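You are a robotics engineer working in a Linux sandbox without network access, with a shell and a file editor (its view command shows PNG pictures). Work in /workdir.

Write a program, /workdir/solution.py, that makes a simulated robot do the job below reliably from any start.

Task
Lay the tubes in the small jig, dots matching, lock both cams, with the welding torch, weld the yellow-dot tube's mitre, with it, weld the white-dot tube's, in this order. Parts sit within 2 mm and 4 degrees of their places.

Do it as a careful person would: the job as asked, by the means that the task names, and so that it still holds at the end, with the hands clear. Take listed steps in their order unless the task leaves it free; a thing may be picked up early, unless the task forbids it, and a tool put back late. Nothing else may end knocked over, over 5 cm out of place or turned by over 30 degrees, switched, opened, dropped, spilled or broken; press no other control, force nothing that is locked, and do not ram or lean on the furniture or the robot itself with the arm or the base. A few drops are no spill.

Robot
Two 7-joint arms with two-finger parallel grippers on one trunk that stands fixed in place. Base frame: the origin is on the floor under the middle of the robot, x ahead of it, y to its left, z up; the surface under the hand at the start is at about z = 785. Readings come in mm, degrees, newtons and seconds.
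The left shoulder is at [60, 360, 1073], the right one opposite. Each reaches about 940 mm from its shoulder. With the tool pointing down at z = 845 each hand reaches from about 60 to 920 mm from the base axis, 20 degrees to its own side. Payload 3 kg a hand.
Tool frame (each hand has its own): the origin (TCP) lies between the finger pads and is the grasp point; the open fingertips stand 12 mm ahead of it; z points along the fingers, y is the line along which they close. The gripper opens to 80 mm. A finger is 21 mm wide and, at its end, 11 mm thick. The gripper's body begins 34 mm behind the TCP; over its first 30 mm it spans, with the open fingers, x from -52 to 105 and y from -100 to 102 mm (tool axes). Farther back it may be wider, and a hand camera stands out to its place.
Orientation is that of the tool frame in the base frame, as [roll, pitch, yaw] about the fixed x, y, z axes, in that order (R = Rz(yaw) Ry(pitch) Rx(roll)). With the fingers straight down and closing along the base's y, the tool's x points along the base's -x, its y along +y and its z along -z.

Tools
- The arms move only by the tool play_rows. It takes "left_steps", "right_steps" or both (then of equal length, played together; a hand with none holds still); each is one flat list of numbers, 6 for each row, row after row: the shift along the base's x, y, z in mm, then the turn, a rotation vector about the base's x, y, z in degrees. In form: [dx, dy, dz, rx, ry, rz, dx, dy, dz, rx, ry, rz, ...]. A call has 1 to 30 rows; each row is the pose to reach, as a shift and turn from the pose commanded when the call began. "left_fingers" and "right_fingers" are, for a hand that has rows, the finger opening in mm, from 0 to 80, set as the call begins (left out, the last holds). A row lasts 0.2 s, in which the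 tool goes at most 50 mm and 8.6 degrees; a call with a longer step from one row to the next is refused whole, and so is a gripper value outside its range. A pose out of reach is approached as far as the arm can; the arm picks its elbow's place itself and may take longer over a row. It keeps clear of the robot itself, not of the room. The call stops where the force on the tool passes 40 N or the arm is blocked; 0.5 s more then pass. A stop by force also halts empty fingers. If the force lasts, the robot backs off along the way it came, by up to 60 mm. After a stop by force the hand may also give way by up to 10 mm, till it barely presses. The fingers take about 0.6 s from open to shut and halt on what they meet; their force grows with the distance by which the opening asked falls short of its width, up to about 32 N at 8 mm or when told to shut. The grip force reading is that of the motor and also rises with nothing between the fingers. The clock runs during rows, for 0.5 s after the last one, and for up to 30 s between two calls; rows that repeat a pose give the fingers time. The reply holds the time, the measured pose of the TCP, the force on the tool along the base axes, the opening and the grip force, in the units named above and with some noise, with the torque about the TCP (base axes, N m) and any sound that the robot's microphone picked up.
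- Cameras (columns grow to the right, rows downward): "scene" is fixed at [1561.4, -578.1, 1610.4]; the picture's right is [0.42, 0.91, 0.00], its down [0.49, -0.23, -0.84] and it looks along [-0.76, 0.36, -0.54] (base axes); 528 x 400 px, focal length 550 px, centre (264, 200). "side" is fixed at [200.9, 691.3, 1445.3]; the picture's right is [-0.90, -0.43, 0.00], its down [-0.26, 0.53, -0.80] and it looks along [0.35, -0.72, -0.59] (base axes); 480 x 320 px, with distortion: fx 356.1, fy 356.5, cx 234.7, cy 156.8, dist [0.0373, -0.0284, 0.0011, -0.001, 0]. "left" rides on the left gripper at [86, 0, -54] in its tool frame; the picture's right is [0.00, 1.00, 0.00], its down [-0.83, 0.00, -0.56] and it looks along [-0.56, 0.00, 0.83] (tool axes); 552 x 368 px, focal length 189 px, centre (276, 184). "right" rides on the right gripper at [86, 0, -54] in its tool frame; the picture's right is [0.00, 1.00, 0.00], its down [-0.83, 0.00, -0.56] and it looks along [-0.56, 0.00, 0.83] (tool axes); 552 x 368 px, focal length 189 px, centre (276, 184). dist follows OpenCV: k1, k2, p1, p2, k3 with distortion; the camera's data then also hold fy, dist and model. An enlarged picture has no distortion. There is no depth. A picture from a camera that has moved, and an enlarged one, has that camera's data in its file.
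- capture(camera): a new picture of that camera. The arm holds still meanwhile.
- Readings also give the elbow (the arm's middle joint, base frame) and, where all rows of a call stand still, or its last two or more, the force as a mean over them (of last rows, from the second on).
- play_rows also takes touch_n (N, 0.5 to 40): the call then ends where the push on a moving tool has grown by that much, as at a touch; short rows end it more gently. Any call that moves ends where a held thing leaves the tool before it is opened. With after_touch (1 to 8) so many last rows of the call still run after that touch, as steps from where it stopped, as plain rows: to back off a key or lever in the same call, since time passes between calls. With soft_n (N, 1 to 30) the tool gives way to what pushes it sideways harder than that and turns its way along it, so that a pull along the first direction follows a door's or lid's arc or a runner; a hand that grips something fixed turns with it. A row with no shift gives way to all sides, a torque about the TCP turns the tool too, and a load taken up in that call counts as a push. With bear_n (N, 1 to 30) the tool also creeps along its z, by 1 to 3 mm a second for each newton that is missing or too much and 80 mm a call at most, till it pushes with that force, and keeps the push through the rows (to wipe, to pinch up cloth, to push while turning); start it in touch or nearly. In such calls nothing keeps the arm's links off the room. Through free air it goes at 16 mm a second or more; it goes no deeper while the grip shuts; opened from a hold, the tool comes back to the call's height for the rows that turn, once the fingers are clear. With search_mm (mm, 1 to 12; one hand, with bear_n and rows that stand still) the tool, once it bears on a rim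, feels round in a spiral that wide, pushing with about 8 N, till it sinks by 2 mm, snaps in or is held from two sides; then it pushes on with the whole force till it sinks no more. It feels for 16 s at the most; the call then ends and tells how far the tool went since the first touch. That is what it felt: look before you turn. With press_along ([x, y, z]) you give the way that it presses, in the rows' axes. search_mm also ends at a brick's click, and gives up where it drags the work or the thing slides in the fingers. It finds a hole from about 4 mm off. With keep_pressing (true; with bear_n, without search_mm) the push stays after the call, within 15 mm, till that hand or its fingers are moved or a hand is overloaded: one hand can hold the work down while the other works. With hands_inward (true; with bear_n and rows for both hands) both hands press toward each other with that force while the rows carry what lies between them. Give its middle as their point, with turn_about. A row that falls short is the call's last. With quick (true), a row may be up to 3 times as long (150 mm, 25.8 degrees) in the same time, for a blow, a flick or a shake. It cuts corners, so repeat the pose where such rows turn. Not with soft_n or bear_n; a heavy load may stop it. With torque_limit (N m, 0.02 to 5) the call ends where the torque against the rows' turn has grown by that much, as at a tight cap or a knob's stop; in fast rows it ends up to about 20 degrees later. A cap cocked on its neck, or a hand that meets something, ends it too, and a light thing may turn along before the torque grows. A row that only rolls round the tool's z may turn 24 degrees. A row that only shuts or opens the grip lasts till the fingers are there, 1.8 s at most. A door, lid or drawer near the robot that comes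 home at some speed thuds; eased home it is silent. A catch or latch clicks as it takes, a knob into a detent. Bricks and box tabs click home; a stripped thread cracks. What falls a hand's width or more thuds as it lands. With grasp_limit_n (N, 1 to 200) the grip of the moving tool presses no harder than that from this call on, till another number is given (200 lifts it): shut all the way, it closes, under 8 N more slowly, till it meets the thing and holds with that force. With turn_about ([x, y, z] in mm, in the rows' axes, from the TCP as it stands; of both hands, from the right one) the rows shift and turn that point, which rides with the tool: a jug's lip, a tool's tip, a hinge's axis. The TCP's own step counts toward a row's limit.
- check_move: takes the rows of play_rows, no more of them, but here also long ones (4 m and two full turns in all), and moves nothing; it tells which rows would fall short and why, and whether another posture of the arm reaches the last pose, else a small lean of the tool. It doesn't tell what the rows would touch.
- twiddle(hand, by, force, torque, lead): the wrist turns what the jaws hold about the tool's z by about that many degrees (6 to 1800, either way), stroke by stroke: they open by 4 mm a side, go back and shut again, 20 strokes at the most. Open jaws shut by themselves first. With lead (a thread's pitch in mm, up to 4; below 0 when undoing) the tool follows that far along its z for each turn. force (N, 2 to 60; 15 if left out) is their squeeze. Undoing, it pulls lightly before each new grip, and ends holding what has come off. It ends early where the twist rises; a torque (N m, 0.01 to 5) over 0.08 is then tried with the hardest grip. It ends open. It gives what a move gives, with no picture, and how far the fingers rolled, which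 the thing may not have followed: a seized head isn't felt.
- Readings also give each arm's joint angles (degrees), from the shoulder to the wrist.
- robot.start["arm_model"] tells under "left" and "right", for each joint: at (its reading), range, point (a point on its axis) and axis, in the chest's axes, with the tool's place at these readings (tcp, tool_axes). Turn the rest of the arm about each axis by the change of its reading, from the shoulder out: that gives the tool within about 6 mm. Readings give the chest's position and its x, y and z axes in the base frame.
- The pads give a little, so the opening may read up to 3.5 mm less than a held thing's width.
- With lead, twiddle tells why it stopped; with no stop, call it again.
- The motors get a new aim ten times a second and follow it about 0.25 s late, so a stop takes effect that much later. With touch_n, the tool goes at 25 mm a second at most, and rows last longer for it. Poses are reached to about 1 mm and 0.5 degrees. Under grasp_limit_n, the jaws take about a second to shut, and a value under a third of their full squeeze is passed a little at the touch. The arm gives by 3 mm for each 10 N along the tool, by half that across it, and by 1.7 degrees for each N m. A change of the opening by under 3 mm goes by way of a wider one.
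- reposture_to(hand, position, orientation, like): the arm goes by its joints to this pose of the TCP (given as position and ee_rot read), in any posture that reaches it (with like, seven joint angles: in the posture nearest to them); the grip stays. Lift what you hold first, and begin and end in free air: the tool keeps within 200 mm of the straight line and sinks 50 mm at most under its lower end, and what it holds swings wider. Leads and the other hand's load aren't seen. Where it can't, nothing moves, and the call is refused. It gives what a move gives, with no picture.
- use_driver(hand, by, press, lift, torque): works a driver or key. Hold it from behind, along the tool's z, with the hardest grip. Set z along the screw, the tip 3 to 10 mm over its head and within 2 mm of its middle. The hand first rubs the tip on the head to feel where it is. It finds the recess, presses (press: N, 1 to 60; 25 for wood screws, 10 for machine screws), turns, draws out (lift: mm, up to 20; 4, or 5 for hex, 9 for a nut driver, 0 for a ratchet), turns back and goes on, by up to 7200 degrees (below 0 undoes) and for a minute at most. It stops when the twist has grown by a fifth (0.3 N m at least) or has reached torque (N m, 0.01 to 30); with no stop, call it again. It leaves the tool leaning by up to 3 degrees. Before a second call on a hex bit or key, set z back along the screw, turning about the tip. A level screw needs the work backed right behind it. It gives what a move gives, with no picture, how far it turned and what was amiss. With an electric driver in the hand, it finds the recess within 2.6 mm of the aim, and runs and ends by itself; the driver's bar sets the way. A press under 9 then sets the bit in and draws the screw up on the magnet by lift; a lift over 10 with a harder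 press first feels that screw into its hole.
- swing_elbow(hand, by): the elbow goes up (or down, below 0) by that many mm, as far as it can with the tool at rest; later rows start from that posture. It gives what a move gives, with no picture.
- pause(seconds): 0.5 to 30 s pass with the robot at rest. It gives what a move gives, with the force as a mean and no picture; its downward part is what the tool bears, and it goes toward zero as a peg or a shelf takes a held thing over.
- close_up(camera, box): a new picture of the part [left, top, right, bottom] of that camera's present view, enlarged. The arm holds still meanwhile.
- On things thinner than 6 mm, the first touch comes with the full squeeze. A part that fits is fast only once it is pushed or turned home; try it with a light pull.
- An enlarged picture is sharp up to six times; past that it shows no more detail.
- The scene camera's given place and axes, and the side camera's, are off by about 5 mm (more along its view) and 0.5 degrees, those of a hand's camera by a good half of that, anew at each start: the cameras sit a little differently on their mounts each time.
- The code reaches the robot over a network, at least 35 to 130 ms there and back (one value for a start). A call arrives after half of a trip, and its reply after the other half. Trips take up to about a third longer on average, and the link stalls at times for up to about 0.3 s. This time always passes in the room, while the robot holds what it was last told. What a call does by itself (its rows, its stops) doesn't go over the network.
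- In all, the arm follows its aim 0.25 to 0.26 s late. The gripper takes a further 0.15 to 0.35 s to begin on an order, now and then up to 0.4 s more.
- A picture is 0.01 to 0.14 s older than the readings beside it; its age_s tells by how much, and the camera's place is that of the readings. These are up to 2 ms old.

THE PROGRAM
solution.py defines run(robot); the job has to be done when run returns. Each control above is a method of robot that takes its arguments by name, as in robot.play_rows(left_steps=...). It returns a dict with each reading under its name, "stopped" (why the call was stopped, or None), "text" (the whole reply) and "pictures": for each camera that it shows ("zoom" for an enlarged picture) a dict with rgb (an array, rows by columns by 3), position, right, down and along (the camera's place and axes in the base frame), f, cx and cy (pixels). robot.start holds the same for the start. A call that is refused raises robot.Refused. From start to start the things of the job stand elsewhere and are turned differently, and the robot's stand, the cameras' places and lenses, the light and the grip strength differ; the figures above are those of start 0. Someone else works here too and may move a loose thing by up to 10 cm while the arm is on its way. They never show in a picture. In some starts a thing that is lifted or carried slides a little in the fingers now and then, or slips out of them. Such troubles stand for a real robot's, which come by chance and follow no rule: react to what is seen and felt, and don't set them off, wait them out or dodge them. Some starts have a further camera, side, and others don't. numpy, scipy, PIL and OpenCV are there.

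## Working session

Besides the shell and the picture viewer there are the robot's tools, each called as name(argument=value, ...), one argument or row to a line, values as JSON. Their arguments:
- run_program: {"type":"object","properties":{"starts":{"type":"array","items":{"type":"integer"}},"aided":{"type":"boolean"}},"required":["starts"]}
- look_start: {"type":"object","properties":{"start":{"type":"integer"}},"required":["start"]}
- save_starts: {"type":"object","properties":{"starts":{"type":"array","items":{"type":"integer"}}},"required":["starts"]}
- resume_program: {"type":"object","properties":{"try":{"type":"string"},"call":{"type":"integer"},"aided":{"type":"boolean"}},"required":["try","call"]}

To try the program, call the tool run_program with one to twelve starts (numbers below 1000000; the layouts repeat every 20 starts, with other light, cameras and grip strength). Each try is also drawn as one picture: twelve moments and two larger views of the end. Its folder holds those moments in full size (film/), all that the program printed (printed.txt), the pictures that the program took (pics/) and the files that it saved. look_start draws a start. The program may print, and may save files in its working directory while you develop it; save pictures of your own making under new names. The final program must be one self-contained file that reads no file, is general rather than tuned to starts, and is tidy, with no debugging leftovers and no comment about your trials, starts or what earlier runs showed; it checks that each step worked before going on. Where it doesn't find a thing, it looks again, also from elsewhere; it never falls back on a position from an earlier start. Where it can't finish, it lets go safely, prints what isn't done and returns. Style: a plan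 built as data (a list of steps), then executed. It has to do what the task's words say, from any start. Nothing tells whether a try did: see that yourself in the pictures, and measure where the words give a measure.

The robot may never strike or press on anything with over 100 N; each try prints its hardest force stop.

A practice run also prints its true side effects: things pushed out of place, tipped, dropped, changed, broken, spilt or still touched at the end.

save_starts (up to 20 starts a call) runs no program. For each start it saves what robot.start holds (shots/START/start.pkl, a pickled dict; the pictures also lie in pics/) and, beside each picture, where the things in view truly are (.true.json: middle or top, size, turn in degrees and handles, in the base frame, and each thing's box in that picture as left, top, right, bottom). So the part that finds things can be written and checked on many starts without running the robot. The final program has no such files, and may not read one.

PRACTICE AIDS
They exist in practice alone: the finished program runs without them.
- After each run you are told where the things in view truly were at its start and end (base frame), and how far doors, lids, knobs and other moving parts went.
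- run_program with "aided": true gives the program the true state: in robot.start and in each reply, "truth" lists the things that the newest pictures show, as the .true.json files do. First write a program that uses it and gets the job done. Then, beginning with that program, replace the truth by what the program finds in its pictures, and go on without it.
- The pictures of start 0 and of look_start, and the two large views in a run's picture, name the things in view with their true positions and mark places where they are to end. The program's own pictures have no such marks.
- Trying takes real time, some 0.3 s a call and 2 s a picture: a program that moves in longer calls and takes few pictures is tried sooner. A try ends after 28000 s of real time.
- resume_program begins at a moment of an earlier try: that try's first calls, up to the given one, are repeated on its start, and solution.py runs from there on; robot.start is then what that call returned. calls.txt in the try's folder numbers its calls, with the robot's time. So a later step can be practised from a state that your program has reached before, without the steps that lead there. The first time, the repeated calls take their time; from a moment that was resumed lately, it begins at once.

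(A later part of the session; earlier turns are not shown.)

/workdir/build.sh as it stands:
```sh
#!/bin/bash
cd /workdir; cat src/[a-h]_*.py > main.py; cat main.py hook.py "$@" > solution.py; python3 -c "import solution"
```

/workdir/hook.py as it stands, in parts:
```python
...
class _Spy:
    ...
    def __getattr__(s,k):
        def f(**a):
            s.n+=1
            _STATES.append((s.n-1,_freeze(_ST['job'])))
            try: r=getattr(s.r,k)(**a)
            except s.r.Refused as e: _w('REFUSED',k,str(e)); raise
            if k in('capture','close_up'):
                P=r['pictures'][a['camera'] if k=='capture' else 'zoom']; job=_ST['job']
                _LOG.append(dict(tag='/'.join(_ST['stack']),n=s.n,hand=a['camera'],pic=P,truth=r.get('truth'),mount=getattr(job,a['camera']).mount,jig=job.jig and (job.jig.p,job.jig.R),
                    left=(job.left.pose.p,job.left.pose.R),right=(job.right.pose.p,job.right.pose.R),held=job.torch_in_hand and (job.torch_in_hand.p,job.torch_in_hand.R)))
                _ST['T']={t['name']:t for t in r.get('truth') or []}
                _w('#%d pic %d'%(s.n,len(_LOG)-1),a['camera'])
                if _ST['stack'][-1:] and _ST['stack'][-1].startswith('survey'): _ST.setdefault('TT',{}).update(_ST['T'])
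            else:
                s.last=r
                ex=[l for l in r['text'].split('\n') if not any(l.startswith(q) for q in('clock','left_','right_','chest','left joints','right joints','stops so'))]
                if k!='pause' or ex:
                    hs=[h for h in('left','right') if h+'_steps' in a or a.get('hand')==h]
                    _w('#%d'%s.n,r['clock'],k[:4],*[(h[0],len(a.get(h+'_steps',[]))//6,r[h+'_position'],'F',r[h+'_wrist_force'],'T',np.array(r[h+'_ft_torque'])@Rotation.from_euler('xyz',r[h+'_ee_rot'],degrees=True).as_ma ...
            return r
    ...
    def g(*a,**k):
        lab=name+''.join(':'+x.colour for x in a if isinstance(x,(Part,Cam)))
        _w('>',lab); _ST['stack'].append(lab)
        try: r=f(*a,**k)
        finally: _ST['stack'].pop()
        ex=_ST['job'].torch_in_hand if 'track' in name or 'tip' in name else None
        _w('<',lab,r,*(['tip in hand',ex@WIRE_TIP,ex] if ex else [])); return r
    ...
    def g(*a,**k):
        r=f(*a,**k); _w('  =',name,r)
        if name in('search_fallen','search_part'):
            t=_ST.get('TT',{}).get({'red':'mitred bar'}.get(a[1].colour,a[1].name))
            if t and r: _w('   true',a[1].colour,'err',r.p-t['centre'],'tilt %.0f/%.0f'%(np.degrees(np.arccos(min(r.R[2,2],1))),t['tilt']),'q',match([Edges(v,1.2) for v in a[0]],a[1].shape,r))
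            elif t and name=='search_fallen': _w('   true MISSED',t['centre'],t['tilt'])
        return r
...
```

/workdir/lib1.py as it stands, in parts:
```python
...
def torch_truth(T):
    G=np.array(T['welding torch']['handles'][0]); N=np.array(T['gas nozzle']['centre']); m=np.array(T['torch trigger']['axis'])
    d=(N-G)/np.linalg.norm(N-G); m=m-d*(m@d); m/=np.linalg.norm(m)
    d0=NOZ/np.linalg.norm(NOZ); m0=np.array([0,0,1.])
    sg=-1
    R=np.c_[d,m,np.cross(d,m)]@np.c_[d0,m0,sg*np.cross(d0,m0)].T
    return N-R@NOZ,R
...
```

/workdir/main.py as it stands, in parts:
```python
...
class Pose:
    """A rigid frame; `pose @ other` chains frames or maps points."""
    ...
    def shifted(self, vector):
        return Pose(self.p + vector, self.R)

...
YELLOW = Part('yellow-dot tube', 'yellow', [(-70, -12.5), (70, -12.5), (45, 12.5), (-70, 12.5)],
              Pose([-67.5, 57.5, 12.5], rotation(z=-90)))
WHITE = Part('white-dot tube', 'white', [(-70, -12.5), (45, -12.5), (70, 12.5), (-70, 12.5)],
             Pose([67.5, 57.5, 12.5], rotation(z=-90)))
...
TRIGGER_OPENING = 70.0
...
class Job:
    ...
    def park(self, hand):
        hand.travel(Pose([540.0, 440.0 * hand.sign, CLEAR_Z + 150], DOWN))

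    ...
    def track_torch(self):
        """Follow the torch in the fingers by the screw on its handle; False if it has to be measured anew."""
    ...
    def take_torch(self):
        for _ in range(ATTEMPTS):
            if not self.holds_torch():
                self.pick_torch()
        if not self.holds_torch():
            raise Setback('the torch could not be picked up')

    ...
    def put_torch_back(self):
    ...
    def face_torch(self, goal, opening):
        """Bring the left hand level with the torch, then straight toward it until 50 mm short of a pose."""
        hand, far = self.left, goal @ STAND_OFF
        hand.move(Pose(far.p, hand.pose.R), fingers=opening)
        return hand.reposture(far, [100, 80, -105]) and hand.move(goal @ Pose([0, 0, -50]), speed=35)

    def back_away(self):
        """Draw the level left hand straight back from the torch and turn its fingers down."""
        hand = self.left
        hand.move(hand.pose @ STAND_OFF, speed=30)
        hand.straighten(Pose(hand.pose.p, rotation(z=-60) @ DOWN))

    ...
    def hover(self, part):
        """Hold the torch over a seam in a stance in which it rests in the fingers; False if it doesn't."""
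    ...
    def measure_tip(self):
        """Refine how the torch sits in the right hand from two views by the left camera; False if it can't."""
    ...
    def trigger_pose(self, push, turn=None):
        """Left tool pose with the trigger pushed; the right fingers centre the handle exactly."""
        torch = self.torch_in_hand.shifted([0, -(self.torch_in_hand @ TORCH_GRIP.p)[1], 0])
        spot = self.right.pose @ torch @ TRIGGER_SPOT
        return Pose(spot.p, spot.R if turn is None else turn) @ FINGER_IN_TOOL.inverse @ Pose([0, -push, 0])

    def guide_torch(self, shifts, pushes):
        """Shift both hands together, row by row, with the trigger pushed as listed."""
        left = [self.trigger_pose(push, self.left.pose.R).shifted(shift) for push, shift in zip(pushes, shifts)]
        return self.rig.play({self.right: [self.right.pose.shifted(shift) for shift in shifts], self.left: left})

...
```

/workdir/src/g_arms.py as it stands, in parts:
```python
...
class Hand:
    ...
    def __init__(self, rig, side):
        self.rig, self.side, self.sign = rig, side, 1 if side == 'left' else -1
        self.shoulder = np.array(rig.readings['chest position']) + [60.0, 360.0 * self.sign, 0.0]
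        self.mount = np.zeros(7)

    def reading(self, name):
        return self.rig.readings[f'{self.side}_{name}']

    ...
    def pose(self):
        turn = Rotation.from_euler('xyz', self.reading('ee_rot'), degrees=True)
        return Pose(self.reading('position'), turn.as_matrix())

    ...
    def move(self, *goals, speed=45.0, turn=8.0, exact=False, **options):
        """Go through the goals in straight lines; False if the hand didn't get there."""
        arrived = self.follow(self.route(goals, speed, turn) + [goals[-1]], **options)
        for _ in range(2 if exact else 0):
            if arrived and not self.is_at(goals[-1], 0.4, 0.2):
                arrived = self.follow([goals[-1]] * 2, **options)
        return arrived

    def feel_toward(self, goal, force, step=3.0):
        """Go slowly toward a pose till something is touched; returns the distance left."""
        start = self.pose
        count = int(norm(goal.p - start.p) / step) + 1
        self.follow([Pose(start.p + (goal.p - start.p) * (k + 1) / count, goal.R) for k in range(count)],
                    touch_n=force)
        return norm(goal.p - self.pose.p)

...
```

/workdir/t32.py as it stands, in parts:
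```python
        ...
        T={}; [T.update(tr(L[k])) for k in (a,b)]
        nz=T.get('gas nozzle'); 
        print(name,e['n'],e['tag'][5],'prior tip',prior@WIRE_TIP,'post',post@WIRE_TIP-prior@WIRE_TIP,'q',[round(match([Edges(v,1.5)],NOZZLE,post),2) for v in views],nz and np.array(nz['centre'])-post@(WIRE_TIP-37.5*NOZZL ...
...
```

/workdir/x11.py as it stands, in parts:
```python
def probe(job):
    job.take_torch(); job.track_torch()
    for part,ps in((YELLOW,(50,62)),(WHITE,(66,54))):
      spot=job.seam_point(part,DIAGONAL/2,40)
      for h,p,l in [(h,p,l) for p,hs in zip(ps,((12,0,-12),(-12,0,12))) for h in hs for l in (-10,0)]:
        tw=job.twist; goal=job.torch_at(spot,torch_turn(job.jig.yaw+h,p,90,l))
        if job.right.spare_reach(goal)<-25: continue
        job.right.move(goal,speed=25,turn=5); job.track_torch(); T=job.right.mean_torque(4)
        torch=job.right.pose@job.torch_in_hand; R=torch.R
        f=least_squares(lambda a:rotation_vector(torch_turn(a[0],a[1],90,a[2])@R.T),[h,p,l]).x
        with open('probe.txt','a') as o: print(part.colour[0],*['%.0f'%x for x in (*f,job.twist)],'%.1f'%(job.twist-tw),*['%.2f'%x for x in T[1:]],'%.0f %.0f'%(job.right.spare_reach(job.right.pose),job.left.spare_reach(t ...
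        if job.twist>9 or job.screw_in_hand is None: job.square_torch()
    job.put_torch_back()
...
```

```bash
cd /workdir && cat > x12.py <<'EOF'
def probe(job):
    job.park(job.left); job.take_torch(); rob=job.rig.robot
    def note(*a):
        with open('probe.txt','a') as o: print(*a,file=o)
    def state():
        job.left.rest(); F=np.array(job.left.reading('wrist_force'))@job.left.pose.R; T={}
        for cam in ('scene','left'):
            T.update({t['name']:t for t in rob.r.capture(camera=cam).get('truth') or []})
            if 'gas nozzle' in T: break
        return F,job.left.pose,job.right.pose,job.tip,T
    for part in (YELLOW,WHITE):
        if not (job.hover(part) and job.measure_tip()): continue
        rest=job.trigger_pose(0)
        job.face_torch(rest,TRIGGER_OPENING); job.left.feel_toward(rest,5,step=5); job.track_torch()
        job.guide_torch([np.zeros(3)]*3,[0]*3)
        F0,L0,R0,t0,T0=state(); note(part.colour,'tool R',np.round(R0.R,2).tolist(),'held',job.torch_in_hand.p,T0.get('gas nozzle'),T0.get('torch trigger'))
        def row(tag):
            click='click' in job.rig.readings['text']
            F,L,R,t,T=state(); n=T.get('gas nozzle'); g=T.get('torch trigger')
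            note(tag,'F',np.round(F,1),'left',np.round((L.p-L0.p)@L0.R,1),'right',np.round((R.p-R0.p)@R0.R,1),'tip',np.round((t-t0)@R0.R,1),
                 'nozzle',n and T0.get('gas nozzle') and np.round((np.array(n['centre'])-T0['gas nozzle']['centre'])@R0.R,1),g and {k:v for k,v in g.items() if k in('angle','turned','value','joint','position')},'CLICK'*click)
        for k in range(2):
            job.guide_torch([np.zeros(3)]*4,[2,3,4.2,4.2]); row('ready')
            job.guide_torch([np.zeros(3)]*3,[11,10,10]); row('pressed')
            job.left.move(job.left.pose@Pose([0,10,0])); row('off')
        job.guide_torch([np.zeros(3)]*3,[0]*3); row('zero'); last=0
        for push in (2,3,4,5,6,7,8,9,10,8,7,6,5,4,3,2):
            step=np.r_[-(push-last)*L0.R[:,1],0,0,0]; last=push
            job.rig.readings=rob.play_rows(left_steps=step.tolist()*2); row(push)
        job.left.move(job.left.pose@Pose([0,4,0])); job.back_away()
        job.right.move(job.right.pose.shifted([0,-90,50]),speed=20); job.park(job.left)
    job.put_torch_back()
PLAN=PLAN[:3]+[('probe',probe)]
EOF
./build.sh x12.py
```

```text
(no output)
```

run_program(
  starts=[123,124,120,130],
  aided=true,
)

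```text
start 123: the program ran to its end; ended at 337 s after 281 calls; force stops 0; side effects: none; picture: runs/042_start123/film.png
truly, at the start (base frame, mm): mitred bar middle [680.0, 133.0, 797.0], turned -114.0 degrees; yellow-dot tube middle [576.0, 53.0, 797.0], turned -177.0 degrees; white-dot tube middle [631.0, 307.0, 797.0], turned -77.0 degrees; welding torch middle [641.0, -416.0, 801.0], turned -4.0 degrees; yellow cam lever middle [610.0, -40.0, 811.0], turned to 90.0 degrees (shut 0.0, open 90.0); torch trigger middle [652.0, -396.0, 802.0], turned to -0.0 degrees (shut 0.0, open 8.0); white cam lever middle [720.0, -40.0, 811.0], turned to 90.0 degrees (shut 0.0, open 90.0); butt joint plate middle [814.0, 290.0, 787.0], turned -90.0 degrees
truly, at the end (base frame, mm): mitred bar middle [680.0, 133.0, 797.0], turned -114.0 degrees; yellow-dot tube middle [576.0, 53.0, 797.0], turned -177.0 degrees; white-dot tube middle [631.0, 307.0, 797.0], turned -77.0 degrees; welding torch middle [643.0, -415.0, 802.0], turned -2.0 degrees; torch trigger middle [654.0, -396.0, 802.0], turned to -0.0 degrees (shut 0.0, open 8.0); fillet base plate middle [820.0, -150.0, 787.0], turned -90.0 degrees; angle bracket middle [837.0, -150.0, 804.0], turned -90.0 degrees; gas nozzle middle [525.0, -534.0, 801.0], turned -2.0 degrees; white cam lever middle [720.0, -40.0, 811.0], turned to 90.0 degrees (shut 0.0, open 90.0); yellow cam lever middle [610.0, -40.0, 811.0], turned to 90.0 degrees (shut 0.0, open 90.0); torch cable middle [975.0, -474.0, 855.0]; near clamp arm middle [1019.0, -381.0, 900.0], turned to 1.3 degrees (shut 0.0, open 85.0); near clamp handle middle [1051.0, -381.0, 950.0], turned to -0.0 degrees (shut 0.0, open 60.0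); channel offcut middle [860.0, -21.0, 810.0], turned -90.0 degrees; near frame rail middle [996.0, -108.0, 869.0], turned -90.0 degrees; first ram pusher middle [1002.0, -566.0, 877.0], slid to 21.7 (shut 0.0, open 25.0)
truly, parts that move: yellow cam lever turns from 0 (shut) to 90 (open) degrees: 90 at the start, 90 to 90 on the way, 90 at the end; torch trigger turns from 0 (shut) to 8 (open) degrees: -0 at the start, -0 to 6.6 on the way, -0 at the end; white cam lever turns from 0 (shut) to 90 (open) degrees: 90 at the start, 90 to 90 on the way, 90 at the end; near clamp arm turns from 0 (shut) to 85 (open) degrees: 1.3 at the start, 1.3 to 1.3 on the way, 1.3 at the end; near clamp handle turns from 0 (shut) to 60 (open) degrees: -0 at the start, -0 to -0 on the way, -0 at the end; first ram pusher slides from 0 (shut) to 25 (open) mm: 21.7 at the start, 21.7 to 21.7 on the way, 21.7 at the end
The job is done.

start 124: the program ran to its end; ended at 268 s after 196 calls; force stops 0; side effects: none; picture: runs/042_start124/film.png
truly, at the start (base frame, mm): mitred bar middle [610.0, 420.0, 797.0], turned -41.0 degrees; yellow-dot tube middle [625.0, 266.0, 797.0], turned 2.0 degrees; white-dot tube middle [672.0, 313.0, 797.0], turned -2.0 degrees; welding torch middle [644.0, -360.0, 801.0], turned -6.0 degrees; torch cable middle [710.0, -282.0, 824.0]; torch trigger middle [656.0, -341.0, 801.0], turned to -0.0 degrees (shut 0.0, open 8.0); yellow cam lever middle [610.0, 60.0, 811.0], turned to 90.0 degrees (shut 0.0, open 90.0); white cam lever middle [720.0, 60.0, 811.0], turned to 90.0 degrees (shut 0.0, open 90.0)
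truly, at the end (base frame, mm): mitred bar middle [610.0, 420.0, 797.0], turned -41.0 degrees; yellow-dot tube middle [625.0, 266.0, 797.0], turned 2.0 degrees; white-dot tube middle [672.0, 313.0, 797.0], turned -2.0 degrees; welding torch middle [645.0, -365.0, 806.0], turned -5.0 degrees; torch cable middle [751.0, -268.0, 826.0]; torch trigger middle [657.0, -347.0, 807.0], turned to -0.0 degrees (shut 0.0, open 8.0); gas nozzle middle [520.0, -477.0, 803.0], turned -5.0 degrees; fillet base plate middle [820.0, -50.0, 787.0], turned -90.0 degrees; angle bracket middle [837.0, -50.0, 804.0], turned -90.0 degrees; near clamp arm middle [1019.0, -281.0, 900.0], turned to 1.3 degrees (shut 0.0, open 85.0); first ram pusher middle [1002.0, -466.0, 877.0], slid to 21.7 (shut 0.0, open 25.0); white cam lever middle [720.0, 60.0, 811.0], turned to 90.0 degrees (shut 0.0, open 90.0); near clamp handle middle [1051.0, -281.0, 950.0], turned to -0.0 degrees (shut 0.0, open 60.0); yellow cam lever middle [610.0, 60.0, 811.0], turned to 90.0 degrees (shut 0.0, open 90.0); butt joint plate middle [814.0, 390.0, 787.0], turned -90.0 degrees; tube offcut middle [888.0, -620.0, 800.0], turned -35.0 degrees
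truly, parts that move: torch trigger turns from 0 (shut) to 8 (open) degrees: -0 at the start, -0 to -0 on the way, -0 at the end; yellow cam lever turns from 0 (shut) to 90 (open) degrees: 90 at the start, 90 to 90 on the way, 90 at the end; white cam lever turns from 0 (shut) to 90 (open) degrees: 90 at the start, 90 to 90 on the way, 90 at the end; near clamp arm turns from 0 (shut) to 85 (open) degrees: 1.3 at the start, 1.3 to 1.3 on the way, 1.3 at the end; near clamp handle turns from 0 (shut) to 60 (open) degrees: -0 at the start, -0 to -0 on the way, -0 at the end; first ram pusher slides from 0 (shut) to 25 (open) mm: 21.7 at the start, 21.7 to 21.7 on the way, 21.7 at the end
The job is done.

start 120: the program ran to its end; ended at 345 s after 272 calls; force stops 0; side effects: none; picture: runs/042_start120/film.png
truly, at the start (base frame, mm): mitred bar middle [576.0, 131.0, 797.0], turned 91.0 degrees; yellow-dot tube middle [558.0, 191.0, 797.0], turned -5.0 degrees; white-dot tube middle [537.0, 298.0, 797.0], turned 149.0 degrees; welding torch middle [583.0, -399.0, 801.0], turned -1.0 degrees; torch trigger middle [593.0, -380.0, 801.0], turned to -0.0 degrees (shut 0.0, open 8.0); yellow cam lever middle [560.0, 10.0, 811.0], turned to 90.0 degrees (shut 0.0, open 90.0); white cam lever middle [670.0, 10.0, 811.0], turned to 90.0 degrees (shut 0.0, open 90.0); angle bracket middle [787.0, -100.0, 804.0], turned -90.0 degrees; fillet base plate middle [770.0, -100.0, 787.0], turned -90.0 degrees; butt joint plate middle [764.0, 340.0, 787.0], turned -90.0 degrees; gas nozzle middle [466.0, -520.0, 800.0], turned -1.0 degrees; channel offcut middle [810.0, 106.0, 810.0], turned -92.0 degrees; butt joint plate middle [816.0, 340.0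, 787.0], turned -90.0 degrees; channel offcut middle [810.0, 29.0, 810.0], turned -90.0 degrees
truly, at the end (base frame, mm): mitred bar middle [576.0, 131.0, 797.0], turned 91.0 degrees; yellow-dot tube middle [558.0, 191.0, 797.0], turned -5.0 degrees; white-dot tube middle [537.0, 298.0, 797.0], turned 149.0 degrees; welding torch middle [584.0, -401.0, 802.0], turned 2.0 degrees; torch trigger middle [593.0, -381.0, 802.0], turned to -0.0 degrees (shut 0.0, open 8.0); gas nozzle middle [475.0, -528.0, 802.0], turned 2.0 degrees; fillet base plate middle [770.0, -100.0, 787.0], turned -90.0 degrees; angle bracket middle [787.0, -100.0, 804.0], turned -90.0 degrees; torch cable middle [933.0, -375.0, 857.0]; near clamp arm middle [969.0, -331.0, 900.0], turned to 1.3 degrees (shut 0.0, open 85.0); white cam lever middle [670.0, 10.0, 811.0], turned to 90.0 degrees (shut 0.0, open 90.0); yellow cam lever middle [560.0, 10.0, 811.0], turned to 90.0 degrees (shut 0.0, open 90.0); butt joint plate middle [764.0, 340.0, 787.0], turned -90.0 degrees; near clamp handle middle [1001.0, -331.0, 950.0], turned to -0.0 degrees (shut 0.0, open 60.0); first ram pusher middle [952.0, -516.0, 877.0], slid to 21.7 (shut 0.0, open 25.0); box section offcut middle [830.0, 542.0, 812.0], turned 0.0 degrees
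truly, parts that move: torch trigger turns from 0 (shut) to 8 (open) degrees: -0 at the start, -0 to 6.7 on the way, -0 at the end; yellow cam lever turns from 0 (shut) to 90 (open) degrees: 90 at the start, 90 to 90 on the way, 90 at the end; white cam lever turns from 0 (shut) to 90 (open) degrees: 90 at the start, 90 to 90 on the way, 90 at the end; near clamp arm turns from 0 (shut) to 85 (open) degrees: 1.3 at the start, 1.3 to 1.3 on the way, 1.3 at the end; near clamp handle turns from 0 (shut) to 60 (open) degrees: -0 at the start, -0 to -0 on the way, -0 at the end; first ram pusher slides from 0 (shut) to 25 (open) mm: 21.7 at the start, 21.7 to 21.7 on the way, 21.7 at the end
The job is done.

start 130: the program ran to its end; ended at 353 s after 282 calls; force stops 0; side effects: none; picture: runs/042_start130/film.png
truly, at the start (base frame, mm): mitred bar middle [603.0, 272.0, 797.0], turned 104.0 degrees; yellow-dot tube middle [582.0, 437.0, 797.0], turned -164.0 degrees; white-dot tube middle [591.0, 357.0, 797.0], turned -170.0 degrees; welding torch middle [631.0, -312.0, 802.0], turned 3.0 degrees; yellow cam lever middle [610.0, 110.0, 811.0], turned to 90.0 degrees (shut 0.0, open 90.0); butt joint plate middle [814.0, 440.0, 787.0], turned -90.0 degrees; torch trigger middle [640.0, -292.0, 802.0], turned to -0.0 degrees (shut 0.0, open 8.0)
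truly, at the end (base frame, mm): mitred bar middle [603.0, 272.0, 797.0], turned 104.0 degrees; yellow-dot tube middle [582.0, 437.0, 797.0], turned -164.0 degrees; white-dot tube middle [591.0, 357.0, 797.0], turned -170.0 degrees; welding torch middle [632.0, -312.0, 802.0], turned 6.0 degrees; torch trigger middle [640.0, -291.0, 802.0], turned to -0.0 degrees (shut 0.0, open 8.0); gas nozzle middle [532.0, -446.0, 802.0], turned 6.0 degrees; fillet base plate middle [820.0, 0.0, 787.0], turned -90.0 degrees; angle bracket middle [837.0, 0.0, 804.0], turned -90.0 degrees; torch cable middle [983.0, -265.0, 860.0]; near clamp arm middle [1019.0, -231.0, 900.0], turned to 1.3 degrees (shut 0.0, open 85.0); yellow cam lever middle [610.0, 110.0, 811.0], turned to 90.0 degrees (shut 0.0, open 90.0); white cam lever middle [720.0, 110.0, 811.0], turned to 90.0 degrees (shut 0.0, open 90.0); butt joint plate middle [814.0, 440.0, 787.0], turned -90.0 degrees; first ram pusher middle [1002.0, -416.0, 877.0], slid to 21.7 (shut 0.0, open 25.0); near clamp handle middle [1051.0, -231.0, 950.0], turned to -0.0 degrees (shut 0.0, open 60.0); tube offcut middle [888.0, -570.0, 800.0], turned -35.0 degrees
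truly, parts that move: yellow cam lever turns from 0 (shut) to 90 (open) degrees: 90 at the start, 90 to 90 on the way, 90 at the end; torch trigger turns from 0 (shut) to 8 (open) degrees: -0 at the start, -0 to 7.3 on the way, -0 at the end; white cam lever turns from 0 (shut) to 90 (open) degrees: 90 at the start, 90 to 90 on the way, 90 at the end; near clamp arm turns from 0 (shut) to 85 (open) degrees: 1.3 at the start, 1.3 to 1.3 on the way, 1.3 at the end; near clamp handle turns from 0 (shut) to 60 (open) degrees: -0 at the start, -0 to -0 on the way, -0 at the end; wire speed dial turns from 0 (shut) to 240 (open) degrees: 120 at the start, 120 to 120 on the way, 120 at the end; first ram pusher slides from 0 (shut) to 25 (open) mm: 21.7 at the start, 21.7 to 21.7 on the way, 21.7 at the end
The job is done.
```

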